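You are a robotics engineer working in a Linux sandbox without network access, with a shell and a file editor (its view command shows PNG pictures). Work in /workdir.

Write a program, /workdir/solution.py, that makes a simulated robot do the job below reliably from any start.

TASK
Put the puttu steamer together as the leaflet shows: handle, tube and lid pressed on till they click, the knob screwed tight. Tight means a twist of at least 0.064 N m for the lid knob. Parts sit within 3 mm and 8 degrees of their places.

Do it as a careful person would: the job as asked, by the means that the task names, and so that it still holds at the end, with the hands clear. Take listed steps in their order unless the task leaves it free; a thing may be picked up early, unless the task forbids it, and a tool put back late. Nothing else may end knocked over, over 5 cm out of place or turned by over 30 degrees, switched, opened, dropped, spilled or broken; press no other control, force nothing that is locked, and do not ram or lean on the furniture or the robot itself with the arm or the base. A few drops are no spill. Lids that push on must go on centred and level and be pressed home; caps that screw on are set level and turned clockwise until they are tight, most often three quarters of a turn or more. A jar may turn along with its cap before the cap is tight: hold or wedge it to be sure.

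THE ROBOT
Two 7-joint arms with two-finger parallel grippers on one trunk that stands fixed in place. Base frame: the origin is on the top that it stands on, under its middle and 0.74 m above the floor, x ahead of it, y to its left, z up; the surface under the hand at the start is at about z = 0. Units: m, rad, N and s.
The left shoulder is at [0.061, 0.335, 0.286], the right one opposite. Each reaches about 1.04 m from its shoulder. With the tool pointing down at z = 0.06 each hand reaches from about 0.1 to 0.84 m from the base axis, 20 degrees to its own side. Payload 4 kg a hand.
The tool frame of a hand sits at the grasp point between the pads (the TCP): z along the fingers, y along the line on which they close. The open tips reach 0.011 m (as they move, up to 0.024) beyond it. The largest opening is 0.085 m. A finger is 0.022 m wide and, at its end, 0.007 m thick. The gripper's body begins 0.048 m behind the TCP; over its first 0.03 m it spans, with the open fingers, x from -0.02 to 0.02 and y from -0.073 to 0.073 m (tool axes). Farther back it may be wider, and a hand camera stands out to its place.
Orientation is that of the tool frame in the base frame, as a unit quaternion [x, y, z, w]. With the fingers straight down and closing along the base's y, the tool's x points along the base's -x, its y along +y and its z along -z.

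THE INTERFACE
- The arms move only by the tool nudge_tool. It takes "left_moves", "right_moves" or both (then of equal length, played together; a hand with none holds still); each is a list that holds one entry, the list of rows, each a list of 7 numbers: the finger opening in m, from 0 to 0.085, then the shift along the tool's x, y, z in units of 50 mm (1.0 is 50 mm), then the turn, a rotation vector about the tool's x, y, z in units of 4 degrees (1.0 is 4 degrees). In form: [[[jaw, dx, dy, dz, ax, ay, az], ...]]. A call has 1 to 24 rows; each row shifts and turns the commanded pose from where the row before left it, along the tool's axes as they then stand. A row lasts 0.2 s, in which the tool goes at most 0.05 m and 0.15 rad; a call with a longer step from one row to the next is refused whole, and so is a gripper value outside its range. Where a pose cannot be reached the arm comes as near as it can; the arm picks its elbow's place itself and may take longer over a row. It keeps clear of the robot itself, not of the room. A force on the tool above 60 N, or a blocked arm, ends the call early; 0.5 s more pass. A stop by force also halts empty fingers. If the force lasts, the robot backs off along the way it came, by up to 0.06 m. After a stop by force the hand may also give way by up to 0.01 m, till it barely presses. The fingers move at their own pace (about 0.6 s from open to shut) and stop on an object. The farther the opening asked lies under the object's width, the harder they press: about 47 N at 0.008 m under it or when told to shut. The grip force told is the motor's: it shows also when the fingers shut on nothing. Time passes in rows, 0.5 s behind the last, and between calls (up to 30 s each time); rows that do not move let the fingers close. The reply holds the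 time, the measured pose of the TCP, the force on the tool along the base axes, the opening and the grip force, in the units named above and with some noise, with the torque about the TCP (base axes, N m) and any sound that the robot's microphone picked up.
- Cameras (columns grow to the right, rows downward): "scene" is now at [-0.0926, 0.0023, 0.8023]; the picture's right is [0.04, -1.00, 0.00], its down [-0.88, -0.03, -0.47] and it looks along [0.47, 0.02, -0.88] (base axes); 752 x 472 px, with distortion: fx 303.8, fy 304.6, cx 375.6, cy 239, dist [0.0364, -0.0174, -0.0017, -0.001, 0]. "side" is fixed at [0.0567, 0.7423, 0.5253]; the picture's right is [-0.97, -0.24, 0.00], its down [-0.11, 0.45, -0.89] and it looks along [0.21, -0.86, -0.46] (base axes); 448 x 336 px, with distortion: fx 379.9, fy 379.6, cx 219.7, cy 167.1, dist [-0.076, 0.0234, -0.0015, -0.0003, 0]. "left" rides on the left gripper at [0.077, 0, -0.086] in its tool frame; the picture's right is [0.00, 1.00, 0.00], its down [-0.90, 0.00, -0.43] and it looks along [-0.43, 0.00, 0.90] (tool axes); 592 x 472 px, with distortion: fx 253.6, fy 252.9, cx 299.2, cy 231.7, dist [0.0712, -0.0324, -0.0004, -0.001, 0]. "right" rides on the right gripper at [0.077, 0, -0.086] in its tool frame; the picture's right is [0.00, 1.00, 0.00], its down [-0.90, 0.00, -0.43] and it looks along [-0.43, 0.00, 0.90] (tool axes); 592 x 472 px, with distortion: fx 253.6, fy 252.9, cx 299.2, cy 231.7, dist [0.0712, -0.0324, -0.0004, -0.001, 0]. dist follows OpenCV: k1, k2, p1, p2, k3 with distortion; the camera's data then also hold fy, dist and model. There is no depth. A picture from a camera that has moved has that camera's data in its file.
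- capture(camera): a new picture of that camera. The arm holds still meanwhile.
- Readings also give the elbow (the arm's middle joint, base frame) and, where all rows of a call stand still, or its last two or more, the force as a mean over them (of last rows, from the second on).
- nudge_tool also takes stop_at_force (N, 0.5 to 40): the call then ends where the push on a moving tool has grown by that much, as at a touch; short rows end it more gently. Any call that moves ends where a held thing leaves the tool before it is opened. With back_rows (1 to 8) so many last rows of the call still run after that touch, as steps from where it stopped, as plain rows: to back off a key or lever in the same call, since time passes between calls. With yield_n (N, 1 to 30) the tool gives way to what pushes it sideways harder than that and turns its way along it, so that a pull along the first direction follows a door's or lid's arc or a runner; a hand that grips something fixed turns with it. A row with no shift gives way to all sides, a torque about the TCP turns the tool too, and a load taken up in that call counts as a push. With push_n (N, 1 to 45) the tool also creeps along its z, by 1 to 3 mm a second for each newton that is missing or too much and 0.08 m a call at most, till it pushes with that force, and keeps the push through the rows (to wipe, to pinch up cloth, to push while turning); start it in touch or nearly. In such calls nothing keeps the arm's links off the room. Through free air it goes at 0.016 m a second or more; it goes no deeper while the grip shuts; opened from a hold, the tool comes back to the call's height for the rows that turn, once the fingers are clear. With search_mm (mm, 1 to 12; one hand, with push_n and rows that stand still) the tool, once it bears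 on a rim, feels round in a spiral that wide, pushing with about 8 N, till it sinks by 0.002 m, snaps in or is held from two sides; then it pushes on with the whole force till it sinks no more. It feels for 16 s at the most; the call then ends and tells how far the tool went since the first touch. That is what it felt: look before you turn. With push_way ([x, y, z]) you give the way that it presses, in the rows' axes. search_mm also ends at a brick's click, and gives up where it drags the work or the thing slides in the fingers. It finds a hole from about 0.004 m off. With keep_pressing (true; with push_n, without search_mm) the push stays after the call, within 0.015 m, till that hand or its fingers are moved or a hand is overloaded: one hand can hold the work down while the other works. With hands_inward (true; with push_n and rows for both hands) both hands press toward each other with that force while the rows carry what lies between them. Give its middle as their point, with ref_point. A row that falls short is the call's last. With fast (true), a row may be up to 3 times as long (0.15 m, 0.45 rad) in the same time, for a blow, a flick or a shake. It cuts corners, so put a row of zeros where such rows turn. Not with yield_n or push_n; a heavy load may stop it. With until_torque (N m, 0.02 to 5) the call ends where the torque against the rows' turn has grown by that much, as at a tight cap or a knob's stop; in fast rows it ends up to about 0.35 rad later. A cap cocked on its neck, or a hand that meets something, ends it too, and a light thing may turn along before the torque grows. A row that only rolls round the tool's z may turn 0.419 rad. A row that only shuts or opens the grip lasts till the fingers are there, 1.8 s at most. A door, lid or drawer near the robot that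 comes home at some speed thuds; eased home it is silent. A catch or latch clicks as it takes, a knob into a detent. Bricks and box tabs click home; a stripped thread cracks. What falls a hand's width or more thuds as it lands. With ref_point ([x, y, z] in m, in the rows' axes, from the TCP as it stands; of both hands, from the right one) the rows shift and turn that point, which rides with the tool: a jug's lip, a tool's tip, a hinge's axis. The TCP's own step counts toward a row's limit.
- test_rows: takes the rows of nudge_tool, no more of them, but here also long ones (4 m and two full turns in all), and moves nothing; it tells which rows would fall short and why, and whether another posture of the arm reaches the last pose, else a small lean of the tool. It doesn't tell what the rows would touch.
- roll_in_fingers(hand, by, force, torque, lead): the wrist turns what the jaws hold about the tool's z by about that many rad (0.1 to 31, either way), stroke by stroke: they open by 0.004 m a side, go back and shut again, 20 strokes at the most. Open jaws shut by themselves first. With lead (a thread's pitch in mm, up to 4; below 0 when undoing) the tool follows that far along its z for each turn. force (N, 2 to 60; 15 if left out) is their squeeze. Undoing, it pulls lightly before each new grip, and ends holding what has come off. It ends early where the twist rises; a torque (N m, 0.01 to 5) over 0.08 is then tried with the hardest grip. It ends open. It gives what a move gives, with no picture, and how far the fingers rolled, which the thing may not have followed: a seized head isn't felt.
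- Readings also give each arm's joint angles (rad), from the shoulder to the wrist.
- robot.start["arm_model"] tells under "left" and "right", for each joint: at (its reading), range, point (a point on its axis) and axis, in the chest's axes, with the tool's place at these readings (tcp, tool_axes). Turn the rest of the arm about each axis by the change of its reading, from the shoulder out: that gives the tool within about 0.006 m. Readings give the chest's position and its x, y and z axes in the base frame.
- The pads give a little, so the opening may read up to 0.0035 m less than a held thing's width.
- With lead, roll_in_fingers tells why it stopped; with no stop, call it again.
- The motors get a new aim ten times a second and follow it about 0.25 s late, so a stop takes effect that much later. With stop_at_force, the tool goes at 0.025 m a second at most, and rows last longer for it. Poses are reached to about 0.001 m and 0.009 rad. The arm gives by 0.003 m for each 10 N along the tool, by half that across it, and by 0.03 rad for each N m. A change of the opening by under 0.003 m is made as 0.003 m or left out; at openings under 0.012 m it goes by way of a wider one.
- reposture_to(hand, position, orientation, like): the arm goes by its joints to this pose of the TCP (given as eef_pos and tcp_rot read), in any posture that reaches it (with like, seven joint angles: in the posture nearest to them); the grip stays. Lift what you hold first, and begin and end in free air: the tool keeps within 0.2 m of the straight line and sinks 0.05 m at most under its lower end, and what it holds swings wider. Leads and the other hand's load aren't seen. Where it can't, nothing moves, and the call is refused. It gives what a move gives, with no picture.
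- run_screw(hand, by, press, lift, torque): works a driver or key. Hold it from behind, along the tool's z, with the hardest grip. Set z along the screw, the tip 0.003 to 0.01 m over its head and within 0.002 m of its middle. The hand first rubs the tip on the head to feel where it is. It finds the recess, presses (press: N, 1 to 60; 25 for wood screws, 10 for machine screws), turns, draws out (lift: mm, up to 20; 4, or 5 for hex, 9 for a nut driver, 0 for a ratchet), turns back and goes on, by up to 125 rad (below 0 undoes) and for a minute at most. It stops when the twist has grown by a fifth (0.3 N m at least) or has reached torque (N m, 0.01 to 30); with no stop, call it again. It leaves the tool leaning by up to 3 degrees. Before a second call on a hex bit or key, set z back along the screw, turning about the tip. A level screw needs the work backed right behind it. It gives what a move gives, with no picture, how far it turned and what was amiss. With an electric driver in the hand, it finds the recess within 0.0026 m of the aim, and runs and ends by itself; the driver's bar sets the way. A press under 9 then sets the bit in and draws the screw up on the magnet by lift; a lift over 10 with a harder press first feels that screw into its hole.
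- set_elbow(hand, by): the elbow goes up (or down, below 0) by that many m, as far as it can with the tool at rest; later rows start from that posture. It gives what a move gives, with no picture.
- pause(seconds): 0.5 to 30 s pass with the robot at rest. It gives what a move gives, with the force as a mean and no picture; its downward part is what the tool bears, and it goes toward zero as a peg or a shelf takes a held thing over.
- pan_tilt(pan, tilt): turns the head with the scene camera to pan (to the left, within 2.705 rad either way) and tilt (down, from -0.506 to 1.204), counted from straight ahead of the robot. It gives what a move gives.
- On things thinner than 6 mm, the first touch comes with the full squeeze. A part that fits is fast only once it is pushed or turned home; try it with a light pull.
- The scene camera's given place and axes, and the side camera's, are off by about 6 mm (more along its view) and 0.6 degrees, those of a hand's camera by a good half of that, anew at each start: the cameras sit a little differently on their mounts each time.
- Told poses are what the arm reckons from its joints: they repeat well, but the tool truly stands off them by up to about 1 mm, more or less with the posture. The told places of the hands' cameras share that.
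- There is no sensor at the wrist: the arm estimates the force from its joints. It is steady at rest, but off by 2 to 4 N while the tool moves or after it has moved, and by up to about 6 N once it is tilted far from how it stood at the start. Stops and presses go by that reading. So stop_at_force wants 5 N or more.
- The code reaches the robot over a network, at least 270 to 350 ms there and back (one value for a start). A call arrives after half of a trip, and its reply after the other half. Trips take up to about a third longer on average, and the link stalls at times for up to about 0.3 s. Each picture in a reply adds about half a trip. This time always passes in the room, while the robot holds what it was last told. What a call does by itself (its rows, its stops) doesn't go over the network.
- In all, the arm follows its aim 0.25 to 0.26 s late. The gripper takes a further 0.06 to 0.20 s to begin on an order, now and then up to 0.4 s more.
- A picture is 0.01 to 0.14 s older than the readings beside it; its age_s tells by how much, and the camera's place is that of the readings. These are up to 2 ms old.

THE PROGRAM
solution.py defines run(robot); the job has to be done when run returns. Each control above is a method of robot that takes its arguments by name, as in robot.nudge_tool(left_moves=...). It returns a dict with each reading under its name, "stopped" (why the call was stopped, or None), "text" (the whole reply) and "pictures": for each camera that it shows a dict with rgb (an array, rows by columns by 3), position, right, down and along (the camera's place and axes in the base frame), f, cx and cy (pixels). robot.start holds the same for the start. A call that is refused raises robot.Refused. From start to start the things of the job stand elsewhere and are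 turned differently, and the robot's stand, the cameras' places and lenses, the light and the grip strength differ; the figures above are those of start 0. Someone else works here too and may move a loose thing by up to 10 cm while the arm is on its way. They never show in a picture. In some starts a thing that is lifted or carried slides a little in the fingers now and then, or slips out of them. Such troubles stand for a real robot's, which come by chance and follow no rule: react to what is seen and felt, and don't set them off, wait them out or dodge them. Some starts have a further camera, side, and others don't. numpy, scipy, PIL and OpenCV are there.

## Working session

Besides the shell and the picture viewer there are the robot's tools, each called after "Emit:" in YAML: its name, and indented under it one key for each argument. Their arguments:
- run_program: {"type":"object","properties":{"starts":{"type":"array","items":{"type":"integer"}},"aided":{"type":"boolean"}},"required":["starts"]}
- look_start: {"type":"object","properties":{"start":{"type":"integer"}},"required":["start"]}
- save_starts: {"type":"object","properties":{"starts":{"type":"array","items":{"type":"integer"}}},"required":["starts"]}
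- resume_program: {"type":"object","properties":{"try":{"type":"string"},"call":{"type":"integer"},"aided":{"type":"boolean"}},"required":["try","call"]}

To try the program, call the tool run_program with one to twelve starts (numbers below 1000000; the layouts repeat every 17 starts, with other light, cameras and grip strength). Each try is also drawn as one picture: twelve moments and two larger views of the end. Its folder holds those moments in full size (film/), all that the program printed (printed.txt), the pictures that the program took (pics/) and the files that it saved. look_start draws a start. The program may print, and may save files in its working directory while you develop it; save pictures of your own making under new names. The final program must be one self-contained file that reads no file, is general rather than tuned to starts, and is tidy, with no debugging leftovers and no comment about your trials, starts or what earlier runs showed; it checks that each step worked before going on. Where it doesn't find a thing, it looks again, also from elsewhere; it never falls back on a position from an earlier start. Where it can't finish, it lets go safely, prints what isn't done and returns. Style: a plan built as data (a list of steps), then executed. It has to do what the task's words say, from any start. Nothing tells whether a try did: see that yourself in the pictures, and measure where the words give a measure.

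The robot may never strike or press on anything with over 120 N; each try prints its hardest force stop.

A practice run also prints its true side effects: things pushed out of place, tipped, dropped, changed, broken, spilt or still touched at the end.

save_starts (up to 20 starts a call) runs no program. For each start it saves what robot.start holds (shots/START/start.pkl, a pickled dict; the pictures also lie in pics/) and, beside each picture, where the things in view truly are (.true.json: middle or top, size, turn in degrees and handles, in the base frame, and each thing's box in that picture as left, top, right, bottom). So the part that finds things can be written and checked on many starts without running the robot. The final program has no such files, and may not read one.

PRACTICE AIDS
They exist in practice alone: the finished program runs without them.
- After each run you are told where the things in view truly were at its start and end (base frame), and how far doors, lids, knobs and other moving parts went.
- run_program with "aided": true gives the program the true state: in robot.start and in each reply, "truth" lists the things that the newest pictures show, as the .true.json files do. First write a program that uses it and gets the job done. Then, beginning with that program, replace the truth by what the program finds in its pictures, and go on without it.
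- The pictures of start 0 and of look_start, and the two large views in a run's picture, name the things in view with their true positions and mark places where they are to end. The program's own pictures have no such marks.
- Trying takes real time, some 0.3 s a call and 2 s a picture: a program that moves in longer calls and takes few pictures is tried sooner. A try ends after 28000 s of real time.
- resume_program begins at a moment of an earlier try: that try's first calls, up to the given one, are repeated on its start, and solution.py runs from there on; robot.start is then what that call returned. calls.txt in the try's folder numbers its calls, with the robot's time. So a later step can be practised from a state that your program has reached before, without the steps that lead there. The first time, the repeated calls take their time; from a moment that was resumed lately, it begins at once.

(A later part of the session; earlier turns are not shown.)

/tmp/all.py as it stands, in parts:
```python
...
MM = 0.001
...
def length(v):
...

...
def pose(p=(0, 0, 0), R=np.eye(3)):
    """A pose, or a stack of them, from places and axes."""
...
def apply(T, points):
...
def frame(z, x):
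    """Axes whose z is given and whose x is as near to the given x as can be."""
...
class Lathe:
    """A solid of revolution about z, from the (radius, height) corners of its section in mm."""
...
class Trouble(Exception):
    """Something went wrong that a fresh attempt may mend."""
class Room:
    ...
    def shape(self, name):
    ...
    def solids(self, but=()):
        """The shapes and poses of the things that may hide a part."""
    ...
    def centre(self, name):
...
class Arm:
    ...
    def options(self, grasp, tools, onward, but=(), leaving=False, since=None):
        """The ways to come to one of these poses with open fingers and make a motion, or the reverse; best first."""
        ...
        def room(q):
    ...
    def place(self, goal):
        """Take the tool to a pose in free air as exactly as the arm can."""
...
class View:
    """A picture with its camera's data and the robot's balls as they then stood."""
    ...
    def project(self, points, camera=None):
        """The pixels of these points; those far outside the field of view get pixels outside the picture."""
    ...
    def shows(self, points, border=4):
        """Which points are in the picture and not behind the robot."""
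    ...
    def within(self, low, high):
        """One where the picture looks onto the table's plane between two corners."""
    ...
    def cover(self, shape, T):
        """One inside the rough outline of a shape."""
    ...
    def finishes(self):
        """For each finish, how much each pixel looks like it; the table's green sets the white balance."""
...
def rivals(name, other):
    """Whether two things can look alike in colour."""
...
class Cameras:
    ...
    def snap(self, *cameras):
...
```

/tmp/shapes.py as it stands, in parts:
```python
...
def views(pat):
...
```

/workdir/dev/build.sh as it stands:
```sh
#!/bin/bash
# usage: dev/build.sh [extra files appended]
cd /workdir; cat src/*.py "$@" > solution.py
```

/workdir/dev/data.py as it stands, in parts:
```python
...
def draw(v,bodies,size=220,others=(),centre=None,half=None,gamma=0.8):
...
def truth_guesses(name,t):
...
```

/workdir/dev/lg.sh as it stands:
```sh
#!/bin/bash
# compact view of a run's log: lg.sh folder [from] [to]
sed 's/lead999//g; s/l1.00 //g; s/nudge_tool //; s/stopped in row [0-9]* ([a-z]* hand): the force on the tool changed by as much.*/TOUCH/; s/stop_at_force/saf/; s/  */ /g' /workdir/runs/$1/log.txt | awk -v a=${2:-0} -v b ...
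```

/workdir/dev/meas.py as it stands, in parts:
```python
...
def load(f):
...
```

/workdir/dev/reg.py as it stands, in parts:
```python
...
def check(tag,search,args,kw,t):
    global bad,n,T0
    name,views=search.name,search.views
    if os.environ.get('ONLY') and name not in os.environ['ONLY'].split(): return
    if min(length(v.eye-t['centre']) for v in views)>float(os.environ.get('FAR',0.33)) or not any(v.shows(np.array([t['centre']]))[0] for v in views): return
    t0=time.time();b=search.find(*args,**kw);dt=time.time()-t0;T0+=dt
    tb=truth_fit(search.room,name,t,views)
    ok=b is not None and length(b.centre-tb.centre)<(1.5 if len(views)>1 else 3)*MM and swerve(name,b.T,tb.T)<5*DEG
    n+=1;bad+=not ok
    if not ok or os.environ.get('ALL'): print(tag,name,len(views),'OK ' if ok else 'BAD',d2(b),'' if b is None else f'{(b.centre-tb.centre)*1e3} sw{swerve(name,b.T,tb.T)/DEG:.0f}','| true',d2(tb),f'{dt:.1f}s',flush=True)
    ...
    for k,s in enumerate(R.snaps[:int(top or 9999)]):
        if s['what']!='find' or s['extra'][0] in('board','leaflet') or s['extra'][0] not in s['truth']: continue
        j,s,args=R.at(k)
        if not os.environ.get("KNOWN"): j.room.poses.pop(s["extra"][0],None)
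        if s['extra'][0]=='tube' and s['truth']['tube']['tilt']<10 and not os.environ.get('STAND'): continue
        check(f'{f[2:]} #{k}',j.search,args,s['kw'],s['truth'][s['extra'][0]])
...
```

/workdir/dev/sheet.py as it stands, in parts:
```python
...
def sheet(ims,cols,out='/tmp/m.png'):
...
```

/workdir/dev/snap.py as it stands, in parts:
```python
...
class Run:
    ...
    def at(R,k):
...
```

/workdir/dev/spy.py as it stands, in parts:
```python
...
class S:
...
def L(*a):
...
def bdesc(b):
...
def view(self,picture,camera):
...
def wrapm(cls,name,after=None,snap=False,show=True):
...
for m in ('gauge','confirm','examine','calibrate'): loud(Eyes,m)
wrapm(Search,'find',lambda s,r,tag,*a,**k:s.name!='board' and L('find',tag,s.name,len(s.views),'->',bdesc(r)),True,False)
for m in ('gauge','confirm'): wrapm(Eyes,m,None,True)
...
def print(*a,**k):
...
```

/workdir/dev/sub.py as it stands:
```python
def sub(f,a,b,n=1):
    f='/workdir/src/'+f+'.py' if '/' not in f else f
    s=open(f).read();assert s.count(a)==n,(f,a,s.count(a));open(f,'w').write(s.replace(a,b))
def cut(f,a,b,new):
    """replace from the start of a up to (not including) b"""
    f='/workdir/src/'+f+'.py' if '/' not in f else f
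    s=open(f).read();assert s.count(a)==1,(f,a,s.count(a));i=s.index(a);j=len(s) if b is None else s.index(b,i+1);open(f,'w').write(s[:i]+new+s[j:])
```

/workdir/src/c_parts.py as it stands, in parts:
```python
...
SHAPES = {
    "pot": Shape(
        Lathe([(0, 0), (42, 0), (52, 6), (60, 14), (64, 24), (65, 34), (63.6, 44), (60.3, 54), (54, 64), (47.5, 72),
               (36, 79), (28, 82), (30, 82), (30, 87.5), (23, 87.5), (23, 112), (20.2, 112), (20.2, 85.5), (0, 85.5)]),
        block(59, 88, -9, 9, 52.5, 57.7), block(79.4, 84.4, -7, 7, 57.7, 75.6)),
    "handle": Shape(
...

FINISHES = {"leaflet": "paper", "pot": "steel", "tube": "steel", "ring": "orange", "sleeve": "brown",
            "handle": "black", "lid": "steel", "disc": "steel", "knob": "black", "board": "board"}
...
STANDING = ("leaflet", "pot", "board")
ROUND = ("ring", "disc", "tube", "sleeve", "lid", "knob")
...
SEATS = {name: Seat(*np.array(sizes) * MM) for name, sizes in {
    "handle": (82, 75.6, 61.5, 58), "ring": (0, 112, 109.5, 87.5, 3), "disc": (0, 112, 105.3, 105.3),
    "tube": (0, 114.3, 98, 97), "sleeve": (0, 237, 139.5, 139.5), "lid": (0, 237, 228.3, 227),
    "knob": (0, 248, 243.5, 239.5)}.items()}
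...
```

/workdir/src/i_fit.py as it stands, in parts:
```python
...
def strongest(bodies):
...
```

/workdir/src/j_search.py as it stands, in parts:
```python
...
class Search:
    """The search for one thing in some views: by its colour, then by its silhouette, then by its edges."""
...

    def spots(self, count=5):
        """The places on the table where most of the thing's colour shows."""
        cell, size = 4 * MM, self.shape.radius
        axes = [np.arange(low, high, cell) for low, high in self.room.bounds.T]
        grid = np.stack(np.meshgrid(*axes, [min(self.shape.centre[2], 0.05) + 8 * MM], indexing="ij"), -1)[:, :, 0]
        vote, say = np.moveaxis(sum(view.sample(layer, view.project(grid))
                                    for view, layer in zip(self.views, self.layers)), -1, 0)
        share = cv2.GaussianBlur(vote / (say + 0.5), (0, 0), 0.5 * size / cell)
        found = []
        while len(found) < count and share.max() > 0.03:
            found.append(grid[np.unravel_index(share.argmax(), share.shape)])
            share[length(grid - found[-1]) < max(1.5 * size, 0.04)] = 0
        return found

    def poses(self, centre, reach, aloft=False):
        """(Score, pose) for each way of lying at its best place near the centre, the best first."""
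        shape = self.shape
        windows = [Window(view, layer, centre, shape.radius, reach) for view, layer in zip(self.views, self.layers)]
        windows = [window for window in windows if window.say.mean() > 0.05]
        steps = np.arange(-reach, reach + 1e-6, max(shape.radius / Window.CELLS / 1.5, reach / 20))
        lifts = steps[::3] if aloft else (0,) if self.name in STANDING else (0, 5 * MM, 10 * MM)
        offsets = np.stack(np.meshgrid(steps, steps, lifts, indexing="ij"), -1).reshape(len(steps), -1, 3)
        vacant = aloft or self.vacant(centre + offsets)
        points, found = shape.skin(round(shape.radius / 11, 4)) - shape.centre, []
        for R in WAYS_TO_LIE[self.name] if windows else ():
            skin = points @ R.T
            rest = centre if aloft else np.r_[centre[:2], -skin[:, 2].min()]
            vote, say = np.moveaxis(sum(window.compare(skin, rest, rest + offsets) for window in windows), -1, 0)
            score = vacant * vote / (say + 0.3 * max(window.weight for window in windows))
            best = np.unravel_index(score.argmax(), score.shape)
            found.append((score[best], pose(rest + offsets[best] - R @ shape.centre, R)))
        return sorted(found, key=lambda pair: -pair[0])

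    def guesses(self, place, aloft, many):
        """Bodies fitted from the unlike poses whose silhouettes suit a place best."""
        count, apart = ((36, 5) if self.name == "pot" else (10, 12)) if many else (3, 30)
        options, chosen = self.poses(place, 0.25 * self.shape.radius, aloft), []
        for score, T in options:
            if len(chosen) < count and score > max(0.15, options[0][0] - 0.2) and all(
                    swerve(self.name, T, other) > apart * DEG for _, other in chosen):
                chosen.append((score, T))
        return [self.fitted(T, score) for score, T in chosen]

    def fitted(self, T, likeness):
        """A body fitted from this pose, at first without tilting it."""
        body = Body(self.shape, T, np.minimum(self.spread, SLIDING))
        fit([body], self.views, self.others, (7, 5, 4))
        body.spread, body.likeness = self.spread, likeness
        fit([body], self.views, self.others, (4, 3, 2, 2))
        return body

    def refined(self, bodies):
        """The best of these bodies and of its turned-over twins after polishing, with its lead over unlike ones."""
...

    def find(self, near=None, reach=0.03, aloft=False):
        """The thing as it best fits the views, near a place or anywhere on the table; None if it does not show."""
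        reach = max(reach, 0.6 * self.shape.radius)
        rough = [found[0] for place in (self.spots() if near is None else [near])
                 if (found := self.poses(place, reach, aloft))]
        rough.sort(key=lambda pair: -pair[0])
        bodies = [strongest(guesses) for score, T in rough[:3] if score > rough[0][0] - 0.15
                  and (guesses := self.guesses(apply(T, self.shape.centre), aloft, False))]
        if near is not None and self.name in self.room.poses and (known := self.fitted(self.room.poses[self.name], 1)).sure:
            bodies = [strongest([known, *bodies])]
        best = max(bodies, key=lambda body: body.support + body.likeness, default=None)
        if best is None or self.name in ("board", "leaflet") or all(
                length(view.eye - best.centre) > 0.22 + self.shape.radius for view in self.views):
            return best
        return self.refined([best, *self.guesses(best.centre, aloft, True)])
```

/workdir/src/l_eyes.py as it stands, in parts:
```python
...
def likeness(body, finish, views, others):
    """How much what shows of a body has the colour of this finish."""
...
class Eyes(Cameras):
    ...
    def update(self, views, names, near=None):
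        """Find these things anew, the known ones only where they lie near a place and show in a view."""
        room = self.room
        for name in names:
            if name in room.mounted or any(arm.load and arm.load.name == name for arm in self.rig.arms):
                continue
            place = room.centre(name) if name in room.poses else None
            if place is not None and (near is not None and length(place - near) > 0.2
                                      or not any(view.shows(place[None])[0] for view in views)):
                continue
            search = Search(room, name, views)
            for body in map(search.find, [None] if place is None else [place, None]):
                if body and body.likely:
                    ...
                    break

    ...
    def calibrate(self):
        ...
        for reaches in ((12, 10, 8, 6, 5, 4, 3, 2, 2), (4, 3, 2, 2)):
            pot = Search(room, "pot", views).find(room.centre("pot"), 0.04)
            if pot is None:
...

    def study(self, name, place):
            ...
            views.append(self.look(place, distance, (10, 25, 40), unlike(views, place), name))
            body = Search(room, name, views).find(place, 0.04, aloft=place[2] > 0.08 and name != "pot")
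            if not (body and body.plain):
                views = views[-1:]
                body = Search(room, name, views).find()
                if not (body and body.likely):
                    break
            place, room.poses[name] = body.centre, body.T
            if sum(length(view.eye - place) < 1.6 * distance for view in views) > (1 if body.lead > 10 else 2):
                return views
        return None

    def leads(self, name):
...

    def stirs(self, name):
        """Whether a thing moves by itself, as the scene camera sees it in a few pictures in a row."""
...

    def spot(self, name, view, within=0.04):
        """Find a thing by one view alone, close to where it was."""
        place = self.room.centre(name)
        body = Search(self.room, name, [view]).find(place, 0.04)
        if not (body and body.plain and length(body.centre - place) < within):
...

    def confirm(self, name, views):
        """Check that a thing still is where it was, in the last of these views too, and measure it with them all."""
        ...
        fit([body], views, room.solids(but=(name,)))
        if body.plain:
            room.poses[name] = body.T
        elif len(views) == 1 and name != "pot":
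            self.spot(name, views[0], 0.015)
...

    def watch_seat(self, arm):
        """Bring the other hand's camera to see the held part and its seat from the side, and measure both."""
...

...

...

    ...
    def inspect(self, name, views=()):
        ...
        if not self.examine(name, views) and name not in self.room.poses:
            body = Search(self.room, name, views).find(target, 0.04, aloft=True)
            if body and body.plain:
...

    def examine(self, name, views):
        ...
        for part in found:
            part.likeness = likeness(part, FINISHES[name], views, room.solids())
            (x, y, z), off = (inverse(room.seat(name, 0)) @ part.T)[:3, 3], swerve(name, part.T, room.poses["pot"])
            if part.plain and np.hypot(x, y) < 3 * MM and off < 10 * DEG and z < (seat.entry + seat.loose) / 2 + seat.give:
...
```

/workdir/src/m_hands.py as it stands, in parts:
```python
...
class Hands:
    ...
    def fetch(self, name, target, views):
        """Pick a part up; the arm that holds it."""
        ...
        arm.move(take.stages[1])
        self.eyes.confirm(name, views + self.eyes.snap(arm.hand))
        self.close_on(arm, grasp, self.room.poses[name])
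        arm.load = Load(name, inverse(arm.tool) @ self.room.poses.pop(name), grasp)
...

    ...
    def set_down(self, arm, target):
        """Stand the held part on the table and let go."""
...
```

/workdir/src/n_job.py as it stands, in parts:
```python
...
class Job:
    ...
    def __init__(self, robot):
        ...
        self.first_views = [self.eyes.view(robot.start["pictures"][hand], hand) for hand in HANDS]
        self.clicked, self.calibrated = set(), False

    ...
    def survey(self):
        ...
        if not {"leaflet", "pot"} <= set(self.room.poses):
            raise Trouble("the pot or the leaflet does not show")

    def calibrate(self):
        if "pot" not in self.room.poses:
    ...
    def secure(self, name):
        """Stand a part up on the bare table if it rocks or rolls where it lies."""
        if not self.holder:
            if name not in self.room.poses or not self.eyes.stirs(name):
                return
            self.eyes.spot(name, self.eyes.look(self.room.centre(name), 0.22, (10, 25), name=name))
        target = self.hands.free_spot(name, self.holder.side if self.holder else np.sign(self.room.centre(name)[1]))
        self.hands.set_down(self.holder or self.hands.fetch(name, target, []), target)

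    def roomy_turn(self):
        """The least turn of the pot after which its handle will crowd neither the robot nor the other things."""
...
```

```bash
cd /workdir && export OMP_NUM_THREADS=1 OPENBLAS_NUM_THREADS=1; (python dev/reg.py 027_start0 026_start0:101 024_start{0,1,2} > /tmp/r0.txt 2>&1 &  python dev/reg.py 027_start3 024_start{3,4,5,6,7,8} > /tmp/r3.txt 2>&1; wait); cut -c1-150 /tmp/r0.txt /tmp/r3.txt | head -50
```

```text
7_start0 #10 tube 1 BAD s0.60 l0.60 ev334 t91 [-0.19  0.   -0.24] sw179 | true s0.41 l1.00 ev126 t89 0.7s
7_start0 #22 lid 9 BAD s0.29 l0.70 ev-8 t21 [ 0.47 -1.35  2.97] sw22 | true s0.57 l1.00 ev195 t1 2.2s
7_start0 #25 handle 1 BAD s0.60 l0.49 ev208 t7 [-0.7  -1.98 -4.16] sw7 | true s0.57 l1.00 ev190 t1 1.2s
7_start0 #40 disc 2 BAD s0.47 l0.70 ev75 t4 [-1.63  2.66 -5.91] sw4 | true s0.59 l1.00 ev130 t1 0.2s
7_start0 #104 pot 1 BAD s0.37 l0.38 ev74 t0 [41.48  1.38  0.  ] sw41 | true s0.47 l1.00 ev238 t0 2.0s
6_start0 #17 lid 9 BAD s0.32 l0.68 ev11 t18 [-0.04  0.23  3.28] sw19 | true s0.60 l1.00 ev145 t1 1.4s
6_start0 #18 disc 9 BAD s0.32 l0.58 ev15 t27 [ 0.19 -1.09 -0.25] sw29 | true s0.53 l1.00 ev158 t2 1.2s
6_start0 #20 handle 1 BAD s0.60 l0.52 ev210 t6 [-0.71 -2.1  -4.36] sw7 | true s0.58 l1.00 ev194 t1 1.5s
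6_start0 #78 pot 1 BAD s0.51 l0.49 ev250 t0 [-7.72 14.14 -0.01] sw88 | true s0.56 l1.00 ev358 t0 1.6s
6_start0 #79 pot 1 BAD s0.51 l0.49 ev248 t0 [-8.12 10.16 -0.01] sw68 | true s0.56 l1.00 ev358 t0 1.7s
6_start0 #81 pot 1 BAD s0.45 l0.57 ev226 t0 [13.97 15.66  0.  ] sw132 | true s0.56 l1.00 ev365 t0 1.6s
6_start0 #97 pot 1 BAD s0.48 l0.49 ev218 t0 [-5.44  3.66  0.  ] sw33 | true s0.50 l1.00 ev281 t0 1.6s
6_start0 #98 pot 1 BAD s0.43 l0.53 ev188 t0 [15.06 11.4   0.02] sw109 | true s0.50 l1.00 ev281 t0 1.9s
start1 disc 1 BAD s0.60 l0.57 ev136 t48 [-0.11 -4.88 -1.6 ] sw46 | true s0.65 l1.00 ev160 t2 0.4s
start2 disc 1 BAD s0.56 l0.64 ev140 t132 [-0.88  1.61 -7.92] sw132 | true s0.72 l1.00 ev183 t0 0.4s
15 bad of 99 238s
7_start3 #15 tube 1 BAD s0.62 l0.59 ev351 t91 [ 3.58 -8.5   6.33] sw22 | true s0.16 l1.00 ev-163 t91 0.7s
7_start3 #27 lid 9 BAD s0.39 l0.50 ev46 t178 [-0.31  0.01 -7.65] sw179 | true s0.55 l1.00 ev109 t1 1.7s
7_start3 #30 handle 1 BAD s0.55 l0.47 ev164 t1 [-1.59 -1.94 -3.69] sw1 | true s0.59 l1.00 ev201 t1 1.2s
7_start3 #33 lid 2 BAD s0.63 l0.78 ev244 t1 [-0.52 -0.52 -1.44] sw1 | true s0.63 l1.00 ev237 t0 1.0s
start3 knob 1 BAD s0.76 l0.63 ev63 t9 [ 0.61 -0.27 -0.06] sw5 | true s0.62 l1.00 ev61 t4 0.4s
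start4 handle 1 BAD s0.42 l0.48 ev97 t175 [ -2.39   4.82 -17.98] sw170 | true s0.48 l1.00 ev158 t12 1.3s
start4 tube 1 BAD s0.41 l0.57 ev110 t98 [-3.68  2.47  5.1 ] sw179 | true s0.40 l1.00 ev94 t81 0.7s
start6 handle 1 BAD s0.51 l0.44 ev159 t4 [-1.34  2.14 -2.39] sw4 | true s0.50 l1.00 ev163 t0 1.3s
start6 knob 1 BAD s0.51 l0.53 ev40 t46 [-3.8   3.29 -1.77] sw48 | true s0.64 l1.00 ev76 t4 0.4s
start7 disc 1 BAD s0.61 l0.48 ev142 t49 [ 4.06  2.5  -2.61] sw50 | true s0.66 l1.00 ev164 t0 0.4s
start8 sleeve 1 BAD s0.37 l0.58 ev55 t90 [-13.77 -11.85  -2.69] sw90 | true s0.60 l1.00 ev243 t0 0.5s
start8 lid 2 BAD s0.37 l0.63 ev67 t11 [-38.14  44.56   7.33] sw12 | true s0.31 l1.00 ev-7 t0 1.1s
12 bad of 121 179s
```

```bash
cd /workdir && PYTHONPATH=dev python - <<'EOF'
from sub import *
sub('src/c_parts.py','''FINISHES = {''','''# An upright tube mirrors the table: only its mouth has the colour of steel.
MOUTH = Lathe([(0, 139), (26, 139), (26, 140), (0, 140)]).skin(4 * MM)

FINISHES = {''')
cut('src/j_search.py','    def spots(self','        vote, say = np.moveaxis(sum(view.sample','''    def spots(self, height, count=5):
        """The places at this height over the table where most of the thing's colour shows."""
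        cell, size = 4 * MM, self.shape.radius
        axes = [np.arange(low, high, cell) for low, high in self.room.bounds.T]
        grid = np.stack(np.meshgrid(*axes, [height], indexing="ij"), -1)[:, :, 0]
''')
sub('src/j_search.py','''-skin[:, 2].min()]
''','''-skin[:, 2].min()]
            if self.name == "tube" and abs(R[2, 2]) > 0.9:
                skin = MOUTH - shape.centre
''')
cut('src/j_search.py','    def find(self','''        rough.sort''','''    def find(self, near=None, reach=0.03, aloft=False):
        """The thing as it roughly fits the views, near a place or anywhere on the table; None if it does not show."""
        heights = [min(self.shape.centre[2], 0.05) + 8 * MM] + [MOUTH[0, 2]] * (self.name == "tube")
        places = [place for height in heights for place in self.spots(height)] if near is None else [near]
        rough = [found[0] for place in places if (found := self.poses(place, max(reach, 0.6 * self.shape.radius), aloft))]
''')
s=open('src/j_search.py').read()
i=s.index('        best = max(bodies, key=lambda body: body.support + body.likeness')
s=s[:i]+'''        return max(bodies, key=lambda body: body.support + body.likeness, default=None)

    def measure(self, near=None, aloft=False):
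        """As find, but with the care that close views deserve."""
        body = self.find(near, 0.04, aloft)
        return body and self.refined([body, *self.guesses(body.centre, aloft, True)])
'''
open('src/j_search.py','w').write(s)
f='src/l_eyes.py'
sub(f,'''            for body in map(search.find, [None] if place is None else [place, None]):''','''            find = search.find if near is None or name in STANDING else search.measure
            for body in map(find, [None] if place is None else [place, None]):''')
sub(f,'''Search(room, "pot", views).find(room.centre("pot"), 0.04)''','''Search(room, "pot", views).measure(room.centre("pot"))''')
sub(f,'''Search(room, name, views).find(place, 0.04, aloft=place[2] > 0.08 and name != "pot")''','''Search(room, name, views).measure(place, aloft=place[2] > 0.08 and name != "pot")''')
sub(f,'''                body = Search(room, name, views).find()
''','''                body = Search(room, name, views).measure()
''')
sub(f,'''Search(self.room, name, [view]).find(place, 0.04)''','''Search(self.room, name, [view]).measure(place)''')
sub(f,'''Search(self.room, name, views).find(target, 0.04, aloft=True)''','''Search(self.room, name, views).measure(target, aloft=True)''')
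sub('dev/reg.py',"b=search.find(*args,**kw)","b=search.measure(*args[:1],**{k:v for k,v in kw.items() if k=='aloft'})")
sub('dev/reg.py',"if s['extra'][0]=='tube' and s['truth']['tube']['tilt']<10 and not os.environ.get('STAND'): continue","if s['extra'][0]=='tube' and s['truth']['tube']['tilt']<10 and not (os.environ.get('STAND') and len(j.search.shunned)==0): continue")
sub('dev/spy.py',"wrapm(Search,'find',lambda s,r,tag,*a,**k:s.name!='board' and L('find',tag,s.name,len(s.views),'->',bdesc(r)),True,False)",
"""_find=Search.find
wrapm(Search,'find',lambda s,r,tag,*a,**k:s.name!='board' and L('find',tag,s.name,len(s.views),'->',bdesc(r)),True,False)
_spied=Search.find;_measure=Search.measure
def measure(self,*a,**k):
    Search.find=_find
    try: return _measure(self,*a,**k)
    finally: Search.find=_spied
Search.measure=measure
wrapm(Search,'measure',lambda s,r,tag,*a,**k:L('meas',tag,s.name,len(s.views),'->',bdesc(r)),True,False)""")
sub('dev/reg.py',"s['what']!='find' or","s['what'] not in('find','measure') or")
EOF
export OMP_NUM_THREADS=1 OPENBLAS_NUM_THREADS=1; (STAND=1 FAR=2 ALL=1 ONLY=tube python dev/reg.py 027_start0:90 > /tmp/r0.txt 2>&1 &  STAND=1 FAR=2 ALL=1 ONLY=tube python dev/reg.py 027_start3:118 > /tmp/r3.txt 2>&1; wait); cut -c1-130 /tmp/r0.txt /tmp/r3.txt | head -50
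```

```text
7_start0 #2 tube 3 BAD s0.43 l0.64 ev151 t92 [-0.08 -0.02 -0.07] sw180 | true s0.36 l1.00 ev68 t88 2.5s
7_start0 #7 tube 1 OK  s0.44 l0.58 ev116 t92 [-0.01  0.    0.07] sw0 | true s0.44 l1.00 ev116 t92 0.5s
7_start0 #10 tube 1 BAD s0.60 l0.60 ev334 t91 [-0.19  0.   -0.24] sw179 | true s0.41 l1.00 ev126 t89 0.6s
7_start0 #17 tube 9 BAD s0.46 l0.30 ev54 t1 [ 2.83  2.32 -0.66] sw3 | true s0.45 l1.00 ev50 t2 1.3s
7_start0 #18 tube 9 BAD s0.16 l0.54 ev-273 t4 [ -89.7  -700.9     1.45] sw6 | true s0.45 l1.00 ev50 t2 5.9s
7_start0 #57 tube 1 OK  s0.59 l0.27 ev262 t0 [ 0.02 -0.01  0.01] sw0 | true s0.59 l1.00 ev263 t0 0.5s
7_start0 #58 tube 1 OK  s0.58 l0.27 ev260 t0 [ 0.02 -0.01  0.02] sw0 | true s0.59 l1.00 ev263 t0 0.9s
7_start0 #59 tube 1 BAD s0.43 l0.31 ev40 t1 [-4.2  -3.79 10.44] sw2 | true s0.45 l1.00 ev45 t1 0.6s
7_start0 #60 tube 1 BAD s0.43 l0.31 ev40 t1 [-4.2  -3.79 10.44] sw2 | true s0.45 l1.00 ev45 t1 0.5s
7_start0 #61 tube 1 BAD s0.43 l0.31 ev40 t1 [-4.2  -3.79 10.44] sw2 | true s0.45 l1.00 ev45 t1 0.5s
7_start0 #83 tube 1 BAD s0.32 l0.55 ev6 t177 [ -81.79 -705.29   -0.25] sw177 | true s0.45 l1.00 ev44 t1 0.7s
8 bad of 11 15s
7_start3 #2 tube 3 OK  s0.41 l0.56 ev134 t93 [-0.02 -0.08 -0.02] sw0 | true s0.41 l1.00 ev133 t93 2.6s
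7_start3 #7 tube 1 OK  s0.53 l0.58 ev192 t91 [ 0.03  0.01 -0.13] sw0 | true s0.53 l1.00 ev191 t91 0.5s
7_start3 #10 tube 1 OK  s0.57 l0.55 ev308 t91 [-0.03 -0.03  0.01] sw0 | true s0.57 l1.00 ev303 t91 0.7s
7_start3 #12 tube 1 OK  s0.59 l0.57 ev270 t92 [-0.02  0.   -0.03] sw0 | true s0.60 l1.00 ev271 t92 0.6s
7_start3 #15 tube 1 BAD s0.62 l0.59 ev351 t91 [ 3.58 -8.5   6.33] sw22 | true s0.16 l1.00 ev-163 t91 0.6s
7_start3 #22 tube 9 OK  s0.51 l0.31 ev202 t2 [-0.04 -0.23  0.07] sw0 | true s0.50 l1.00 ev199 t2 1.9s
7_start3 #23 tube 9 BAD s0.19 l0.54 ev-143 t175 [ -42.95 -749.27    9.4 ] sw175 | true s0.50 l1.00 ev199 t2 5.0s
7_start3 #82 tube 1 OK  s0.59 l0.18 ev262 t0 [0.06 0.02 0.13] sw0 | true s0.59 l1.00 ev261 t0 0.5s
7_start3 #83 tube 1 OK  s0.58 l0.18 ev262 t0 [ 0.01 -0.    0.05] sw0 | true s0.59 l1.00 ev261 t0 0.6s
7_start3 #84 tube 1 BAD s0.43 l0.33 ev41 t1 [ 5.99  5.21 -7.96] sw2 | true s0.43 l1.00 ev42 t1 0.8s
7_start3 #114 tube 1 BAD s0.29 l0.55 ev-3 t176 [ -43.42 -749.62    7.54] sw177 | true s0.43 l1.00 ev42 t1 0.8s
4 bad of 11 15s
```

```bash
cd /workdir && export OMP_NUM_THREADS=1 OPENBLAS_NUM_THREADS=1; python - <<'EOF'
exec(open('/workdir/dev/snap.py').read())
ims=[]
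for f,ks in (('027_start0',(57,59)),('027_start3',(82,84))):
  R=Run(f)
  for k in ks:
    j,s,args=R.at(k);S=j.search;t=s['truth']['tube'];T0=truth_guesses('tube',t)[0];v=S.views[0]
    c=v.project(np.array(t['centre']));h=0.09*v.focal[0]/length(v.eye-t['centre'])
    ims.append(draw(v,[],200,centre=c,half=h));v.rgb=np.uint8(255*np.dstack([v.finishes['steel'],v.finishes['table']*0.5,v.finishes['steel']]));ims.append(draw(v,[],200,centre=c,half=h))
sheet(ims,4,'/tmp/s.png')
EOF
```

```text
(no output)
```

View /tmp/s.png

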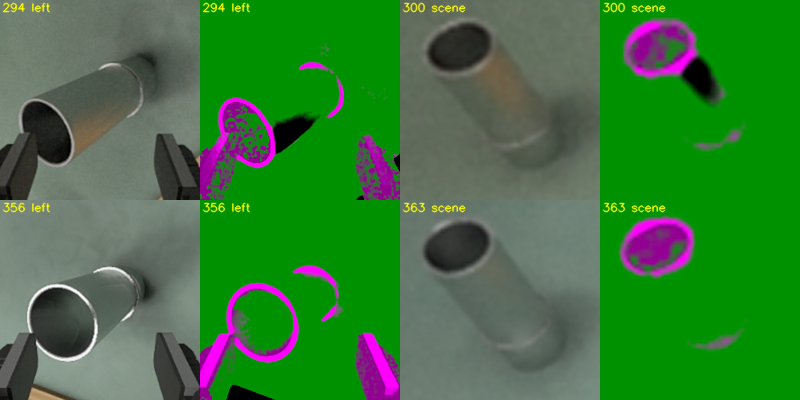

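```bash
cd /workdir && PYTHONPATH=dev python - <<'EOF'
from sub import *
f='src/j_search.py'
sub(f,'''            if self.name == "tube" and abs(R[2, 2]) > 0.9:
''','''            if self.mirrors(R):
''')
sub(f,'''    def poses(self, centre''','''    def mirrors(self, T):
        return self.name == "tube" and abs(T[2, 2]) > 0.9

    def poses(self, centre''')
sub(f,"self.spread, likeness\n","self.spread, 0.4 if self.mirrors(T) else likeness\n")
sub(f,"score > max(0.15, options[0][0] - 0.2)","score > max(0.12, options[0][0] - 0.2)")
cut(f,'        heights = [min(','        if near is not None and self.name in','''        reach, bodies = max(reach, 0.6 * self.shape.radius), []
        heights = [min(self.shape.centre[2], 0.05) + 8 * MM] + [MOUTH[0, 2]] * (self.name == "tube")
        for places in map(self.spots, heights) if near is None else [[near]]:
            rough = [found[0] for place in places if (found := self.poses(place, reach, aloft))]
            rough.sort(key=lambda pair: -pair[0])
            bodies += [strongest(guesses) for score, T in rough[:3] if score > rough[0][0] - 0.15
                       and (guesses := self.guesses(apply(T, self.shape.centre), aloft, False))]
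''')
f='src/l_eyes.py'
sub(f,'''            part.likeness = likeness(part, FINISHES[name], views, room.solids())
''','''            if FINISHES[name] != "steel":
                part.likeness = likeness(part, FINISHES[name], views, room.solids())
''')
EOF
ls runs/025_start6 runs/025_start6/pics | tr '\n' ' ' | cut -c1-900; echo; W=160 dev/lg.sh 025_start6 | head -40
```

```text
runs/025_start6: calls.txt film film.png pics printed.txt solution.py  runs/025_start6/pics: 000_left.json 000_left.png 000_right.json 000_right.png 000_scene.json 000_scene.png 000_side.json 000_side.png 002_scene.json 002_scene.png 005_scene.json 005_scene.png 008_scene.json 008_scene.png 011_scene.json 011_scene.png 014_scene.json 014_scene.png 017_scene.json 017_scene.png 020_scene.json 020_scene.png 023_scene.json 023_scene.png 026_scene.json 026_scene.png 029_scene.json 029_scene.png 032_scene.json 032_scene.png 035_scene.json 035_scene.png 038_scene.json 038_scene.png 041_scene.json 041_scene.png 044_scene.json 044_scene.png 047_scene.json 047_scene.png 050_scene.json 050_scene.png 053_scene.json 053_scene.png 056_scene.json 056_scene.png 059_scene.json 059_scene.png 062_scene.json 062_scene.png 065_scene.json 065_scene.png 068_scene.json 068_scene.png 071_scene.json 071_scene.png
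sed: can't read /workdir/runs/025_start6/log.txt: No such file or directory
```

```bash
cd /workdir && head -8 runs/025_start6/printed.txt | cut -c1-200; echo ...; sed -n '9,26p' runs/025_start6/printed.txt | cut -c1-120; head -5 runs/025_start23/printed.txt | cut -c1-160; cat runs/025_start6/solution.py | tail -15; W=150 dev/lg.sh 027_start3 0 45
```

```text
10.8 puttu tube [0.418, 0.189, 0.037] -46.0 93
17.5 puttu tube [0.42, 0.185, 0.037] -59.0 92
24.9 puttu tube [0.418, 0.19, 0.037] -47.0 93
33.1 puttu tube [0.42, 0.185, 0.037] -59.0 92
41.9 puttu tube [0.418, 0.19, 0.037] -48.0 92
51.4 puttu tube [0.416, 0.194, 0.037] 53.0 92
61.7 puttu tube [0.463, 1.137, -0.712] 55.0 91
...
4.7 puttu tube [0.418, 0.189, 0.037] -50.0 92
10.7 puttu tube [0.42, 0.184, 0.037] -59.0 92
17.4 puttu tube [0.417, 0.191, 0.037] -38.0 92
24.9 puttu tube [0.42, 0.184, 0.037] -59.0 92
33.0 puttu tube [0.418, 0.19, 0.037] -44.0 92
import numpy as np
def run(robot):
    last={t['name']:t['centre'] for t in robot.start['truth']};first=dict(last)
    for k in range(24):
        r=robot.pause(seconds=4+k*0.7)
        for t in robot.capture(camera='scene')['truth']:
            n=t['name']
            if 'board' in n: continue
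            if n in last and np.abs(np.subtract(t['centre'],last[n])).max()>0.0015: print(r['time_s'],n,t['centre'],t['yaw'],t['tilt'])
            last[n]=t['centre']
 0 0 ===== survey the table cpu0
 3 3 find #0 leaflet 3 -> leaflet s0.43 w0.08 l0.68 ev82 @[ 615.3 -234.9 132.5] 
 3 3 find #1 pot 3 -> pot s0.32 w0.11 l0.47 ev19 lead0 @[209.7 -66.3 56. ] e[ 4.5 11.5] yaw+167.1
 3 3 find #2 tube 3 -> tube s0.35 w0.31 l0.56 ev56 lead83 @[329.8 219.4 41.8] e[2.8 4.4 3.8] tilt 95.0/91.0
 3 3 ===== keep the tube from rolling away cpu4
 3 3 stirs #6 tube cpu4
 9 8 = True
 12 15 find #7 tube 1 -> tube s0.53 w0.53 l0.58 ev187 lead141 @[328.1 213.8 36.6] e[ 1.1 -1.2 -1.4] tilt 91.7/91.0
 20 33 confirm #9 tube cpu5
 20 33 . tube s0.27 w0.27 ev-33 @[327.4 217.5 36.9] e[ 0.4 2.5 -1.1] tilt 92.1/91.0 1
 20 33 find #10 tube 1 -> tube s0.26 w0.26 l0.57 ev-43 lead55 @[325.1 218.6 36.4] e[-1.9 3.6 -1.6] tilt 90.9/91.0
 20 33 !! TROUBLE the tube is not where it was
 20 33 PRINT keep the tube from rolling away: the tube is not where it was
 20 33 recover cpu5
 21 35 stirs #11 tube cpu5
 27 36 = True
 32 51 find #12 tube 1 -> tube s0.59 w0.59 l0.57 ev258 lead333 @[326.8 215.6 37.3] e[-0.2 0.6 -0.7] tilt 92.4/91.0
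 39 64 confirm #14 tube cpu6
 39 64 . tube s0.29 w0.29 ev-12 @[325.9 214.3 35.6] e[-1.1 -0.7 -2.4] tilt 82.4/91.0 1
 39 64 find #15 tube 1 -> tube s0.61 w0.61 l0.59 ev351 lead495 @[327.7 210.8 34.2] e[ 0.7 -4.2 -3.8] tilt 91.4/91.0
 41 68 > right {'saf': 9} z 41.4 F [0.1 0.1 1.1] w 85.1 {}
 42 70 held right w51.1/52.0 lean75 tilt20 off [ 0. -0.4 -0.1]
 44 74 set_down right cpu6
```

```bash
cd /workdir && export OMP_NUM_THREADS=1 OPENBLAS_NUM_THREADS=1; python - <<'EOF'
exec(open('/workdir/dev/snap.py').read())
def ratio(images,mask,table):
    out=[]
    for b in images[1:]:
        a=images[0]
        d=abs(cv2.GaussianBlur(np.log((b.mean(2)+8)/(a.mean(2)+8)),(0,0),0.8));
        d=np.log((b.mean(2)+8)/(a.mean(2)+8));d=abs(cv2.GaussianBlur(d-np.median(d),(0,0),0.8))
        out.append(np.percentile(d[mask],97)/np.percentile(d[table],97))
    return np.array(out)
for f in ('027_start0','027_start3','026_start0'):
    R=Run(f)
    for k,s in enumerate(R.snaps):
        if s['what']!='stirs': continue
        j,s,args=R.at(k);idx=[i for i,v in enumerate(R.views) if v['n']>s['n']][:5];vs=[R.view(i,j.eyes.mounts) for i in idx]
        m=vs[0].cover(SHAPES['tube'],j.room.poses['tube'])>0;t=(vs[0].within(*j.room.bounds)*vs[0].unmasked)>0.5
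        print(f,k,ratio([v.image for v in vs],m,t),[R.replies[R.views[i]['n']-1][3].get('time_s') for i in idx])
for n in (5,13,6,23):
    fs=sorted(glob.glob(f'runs/025_start{n}/pics/0*_scene.png'))[1:7]
    tr=[t for t in json.load(open(glob.glob(f'shots/{n%17}/pics/*scene*.true.json')[0])) if t['name']=='puttu tube'][0] if 0 else None
    T=json.load(open(glob.glob(f'shots/{n%17}/pics/*scene*.true.json')[0]));T=T if isinstance(T,list) else T.get('things',T);tr=[t for t in T if t['name']=='puttu tube'][0]
    cam=json.load(open(fs[0][:-3]+'json'))
    vs=[View(dict(cam,rgb=np.array(Image.open(x).convert('RGB'))),'scene',pose(cam['position'],frame(cam['along'],cam['right'])),{'scene':np.eye(4)},np.array([[5.,5,5,0.01]])) for x in fs]
    m=vs[0].cover(SHAPES['tube'],pose(np.array(tr['centre'])))>0
    m=np.zeros_like(m);c=vs[0].project(np.array(tr['centre']));yy,xx=np.mgrid[:m.shape[0],:m.shape[1]];m=np.hypot(xx-c[0],yy-c[1])<26
    print(n,ratio([v.image for v in vs],m,vs[0].within((0,-.5),(.62,.6))>0.5))
EOF
```

```text
027_start0 6 [1.17 1.04 1.2  1.19] [None, None, None, None, None]
027_start3 6 [1.16 1.16 1.08 1.02] [None, None, None, None, None]
027_start3 11 [1.33 1.58 1.61 1.73] [None, None, None, None, None]
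026_start0 6 [1.19 1.05 1.22 1.16] [None, None, None, None, None]
5 [1.27 1.54 1.23 1.11 1.31]
13 [1.15 1.17 1.09 1.16 1.24]
6 [ 2.04  7.81  4.81  2.43 12.04]
23 [9.96 3.62 9.64 4.38 4.06]
```

```bash
cd /workdir && PYTHONPATH=dev python - <<'EOF'
from sub import *
f='src/l_eyes.py'
cut(f,'    def stirs(self','    def spot(self','''    def stirs(self, name, before):
        """Whether a thing moves by itself: whether its part of the scene camera's view changes more than the table."""
        table = before.within(*self.room.bounds) * before.unmasked > 0.5
        thing = before.cover(SHAPES[name], self.room.poses[name]) > 0
        for view in self.snap(*["scene"] * 3) if thing.any() else ():
            change = np.log((view.image.mean(2) + 8) / (before.image.mean(2) + 8))
            change = abs(cv2.GaussianBlur(change - np.median(change), (0, 0), 0.8))
            if np.percentile(change[thing], 97) > 2.5 * np.percentile(change[table], 97):
                return True
        return False

''')
cut(f,'''        if body.plain:
            room.poses[name] = body.T
        elif len(views) == 1''','    def watch_seat','''        if not body.plain:
            raise Trouble(f"the {name} is not where it was")
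        room.poses[name] = body.T

''')
sub('src/m_hands.py','''        self.eyes.confirm(name, views + self.eyes.snap(arm.hand))
''','''        if views:
            self.eyes.confirm(name, views + self.eyes.snap(arm.hand))
        else:
            self.eyes.spot(name, *self.eyes.snap(arm.hand), within=0.015)
''')
f='src/n_job.py'
sub(f,"self.clicked, self.calibrated = set(), False","self.clicked, self.restless, self.calibrated = set(), set(), False")
sub(f,'''            raise Trouble("the pot or the leaflet does not show")
''','''            raise Trouble("the pot or the leaflet does not show")
        self.restless = {name for name in self.room.poses if name in ROUND and self.eyes.stirs(name, views[0])}
''')
sub(f,'''        if not self.holder:
            if name not in self.room.poses or not self.eyes.stirs(name):
                return
''','''        if not self.holder:
            if name not in self.restless or name not in self.room.poses:
                return
''')
sub(f,'''        self.hands.set_down(self.holder or self.hands.fetch(name, target, []), target)
''','''        self.hands.set_down(self.holder or self.hands.fetch(name, target, []), target)
        self.restless.remove(name)
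''')
# identity check
f='src/l_eyes.py'
sub(f,'''            if sum(length(view.eye - place) < 1.6 * distance for view in views) > (1 if body.lead > 10 else 2):
                return views
        return None
''','''            if len(views) > (1 if body.sure and body.lead > 10 else 2):
                return None if self.mistaken(name, body, views) else views
        return None

    def mistaken(self, name, body, views):
        """Whether another part of like colour and size fits a body's place better; it is then noted there."""
        room = self.room
        del room.poses[name]
        for other in set(SEATS) - {name, *room.mounted}:
            if name != "pot" and rivals(name, other) and abs(SHAPES[other].radius - body.shape.radius) < 16 * MM:
                rival = Search(room, other, views).measure(body.centre)
                if rival and length(rival.centre - body.centre) < 0.015 and rival.evidence > body.evidence:
                    room.poses[other] = rival.T
                    return True
        room.poses[name] = body.T
        return False
''')
EOF
sed -i 's/^wrapm(Eyes,.stirs.*/wrapm(Eyes,"stirs",lambda s,r,*a:L(" =",r),True);wrapm(Eyes,"mistaken",lambda s,r,*a:r and L(" MISTAKEN"),False,False)/' dev/spy.py
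grep -n "stirs\|def study\|class .*Eyes\|def locate\|def spot\|def confirm" dev/dry.py | head; python -c "
exec(open('dev/data.py').read())
print({k:round(s.radius*1e3) for k,s in SHAPES.items()})"
```

```text
36:def study(self,name,place):
40:Eyes.study=study;Eyes.stirs=lambda s,k:n==6;Eyes.spot=lambda *a:None;Eyes.confirm=lambda *a:None;Eyes.gauge=lambda *a,**k:None
{'pot': 84, 'handle': 59, 'ring': 30, 'disc': 24, 'tube': 76, 'sleeve': 43, 'lid': 32, 'knob': 16, 'board': 152, 'leaflet': 267}
```

```bash
cd /workdir && PYTHONPATH=dev python - <<'EOF'
from sub import *
sub('src/l_eyes.py','''            if len(views) > (1 if body.sure and body.lead > 10 else 2):
''','''            close = sum(length(view.eye - place) < 1.7 * distance for view in views)
            if close > (1 if body.sure and body.lead > 10 else 2):
''')
EOF
sed -i 's/Eyes.stirs=lambda s,k:n==6;Eyes.spot=lambda \*a:None/Eyes.stirs=lambda s,k,v:n==6;Eyes.spot=lambda *a,**k:None/' dev/dry.py; export OMP_NUM_THREADS=1 OPENBLAS_NUM_THREADS=1; timeout 500 python dev/dry.py 6 2>&1 | tail -5 | cut -c1-200; dev/build.sh dev/spy.py
```

```text
6 l:w52 lean60 tilt32 [tube 0s] turn0 l:w26 lean0 tilt0 [handle 1s] r:w46 lean25 tilt25 [handle 1s] r:w7 lean0 tilt17 [ring 1s] [ring 1s] l:w12 lean0 tilt0 [disc 1s] r:w52 lean60 tilt60 [tube 1s] [tub
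```

Emit:
run_program:
  starts: [0,2]
  aided: true

```text
start 0: the program ran to its end; ended at 1056 s after 547 calls; force stops 0; side effects: none; picture: runs/028_start0/film.png
truly, at the start (base frame, m): puttu pot middle [0.234, -0.038, 0.056], turned -108.0 degrees; gasket ring middle [0.334, 0.18, 0.015], turned 72.0 degrees; steam disc middle [0.249, 0.257, 0.023], turned -41.0 degrees; wooden grip sleeve middle [0.435, -0.218, 0.039], turned 47.0 degrees; puttu tube middle [0.453, 0.073, 0.028], turned -77.0 degrees; tube lid middle [0.373, -0.331, 0.021], turned 37.0 degrees; lid knob middle [0.293, -0.267, 0.021], turned -111.0 degrees; pot handle middle [0.21, -0.313, 0.021], turned -178.0 degrees; puttu steamer leaflet middle [0.609, -0.179, 0.133], turned -85.0 degrees; parts board middle [0.324, -0.257, 0.005], turned -89.0 degrees; parts board middle [0.338, 0.238, 0.005], turned -93.0 degrees
truly, at the end (base frame, m): puttu pot middle [0.235, -0.036, 0.056], turned -108.0 degrees; gasket ring middle [0.239, -0.025, 0.093], turned 69.0 degrees; steam disc middle [0.239, -0.024, 0.118], turned -51.0 degrees; wooden grip sleeve middle [0.239, -0.025, 0.169], turned 86.0 degrees; puttu tube middle [0.239, -0.025, 0.167], turned 173.0 degrees; tube lid middle [0.239, -0.025, 0.238], turned 122.0 degrees; lid knob middle [0.239, -0.025, 0.252], turned -153.0 degrees; pot handle middle [0.198, -0.147, 0.069], turned -108.0 degrees
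set the gasket on the neck: no hand can get at the ring
set the gasket on the neck: no hand can get at the ring
{'stopped': None, 'time_s': 1005.7, 'fingers rolled': 16.581, 'strokes': 6, 'pictures': {}}
{'stopped': 'it has come off its thread and is still held', 'time_s': 1022.6, 'fingers rolled': 3.142, 'strokes': 2, 'pictures': {}}
The steamer is put together.

start 2: the program ran to its end; ended at 932 s after 517 calls; force stops 0; side effects: none; picture: runs/028_start2/film.png
truly, at the start (base frame, m): puttu pot middle [0.232, -0.111, 0.056], turned -67.0 degrees; gasket ring middle [0.292, 0.123, 0.015], turned 54.0 degrees; steam disc middle [0.41, 0.093, 0.023], turned -100.0 degrees; wooden grip sleeve middle [0.321, -0.268, 0.035], turned -34.0 degrees; puttu tube middle [0.329, 0.223, 0.035], turned 170.0 degrees; tube lid middle [0.229, -0.297, 0.021], turned 70.0 degrees; lid knob middle [0.402, -0.35, 0.021], turned -108.0 degrees; pot handle middle [0.269, -0.454, 0.021], turned 82.0 degrees; puttu steamer leaflet middle [0.606, -0.296, 0.133], turned -89.0 degrees; parts board middle [0.34, 0.13, 0.005], turned -87.0 degrees; parts board middle [0.325, -0.37, 0.005], turned -90.0 degrees
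truly, at the end (base frame, m): puttu pot middle [0.236, -0.107, 0.056], turned -31.0 degrees; gasket ring middle [0.227, -0.102, 0.093], turned 46.0 degrees; steam disc middle [0.227, -0.101, 0.118], turned -142.0 degrees; wooden grip sleeve middle [0.321, -0.268, 0.035], turned -34.0 degrees; puttu tube middle [0.39, 0.42, 0.07], turned 74.0 degrees; tube lid middle [0.229, -0.297, 0.021], turned 70.0 degrees; lid knob middle [0.402, -0.35, 0.021], turned -108.0 degrees; pot handle middle [0.337, -0.169, 0.069], turned -32.0 degrees
set the tube over the neck: the left arm stopped: stopped in row 4 (left hand): it sank and bears again, or is held from two sides; the commanded pose is now the measured one
set the tube over the neck: the left arm stopped: stopped in row 4 (left hand): it sank and bears again, or is held from two sides; the commanded pose is now the measured one
set the tube over the neck: the left arm stopped: stopped in row 4 (left hand): it sank and bears again, or is held from two sides; the commanded pose is now the measured one
take the hands clear: the hands cannot meet to pass the tube
Not done: set the tube over the neck; press the tube on till it clicks; slide the sleeve onto the tube; set the lid on the tube; press the lid on till it clicks; set the knob on its stud; screw the knob tight
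```

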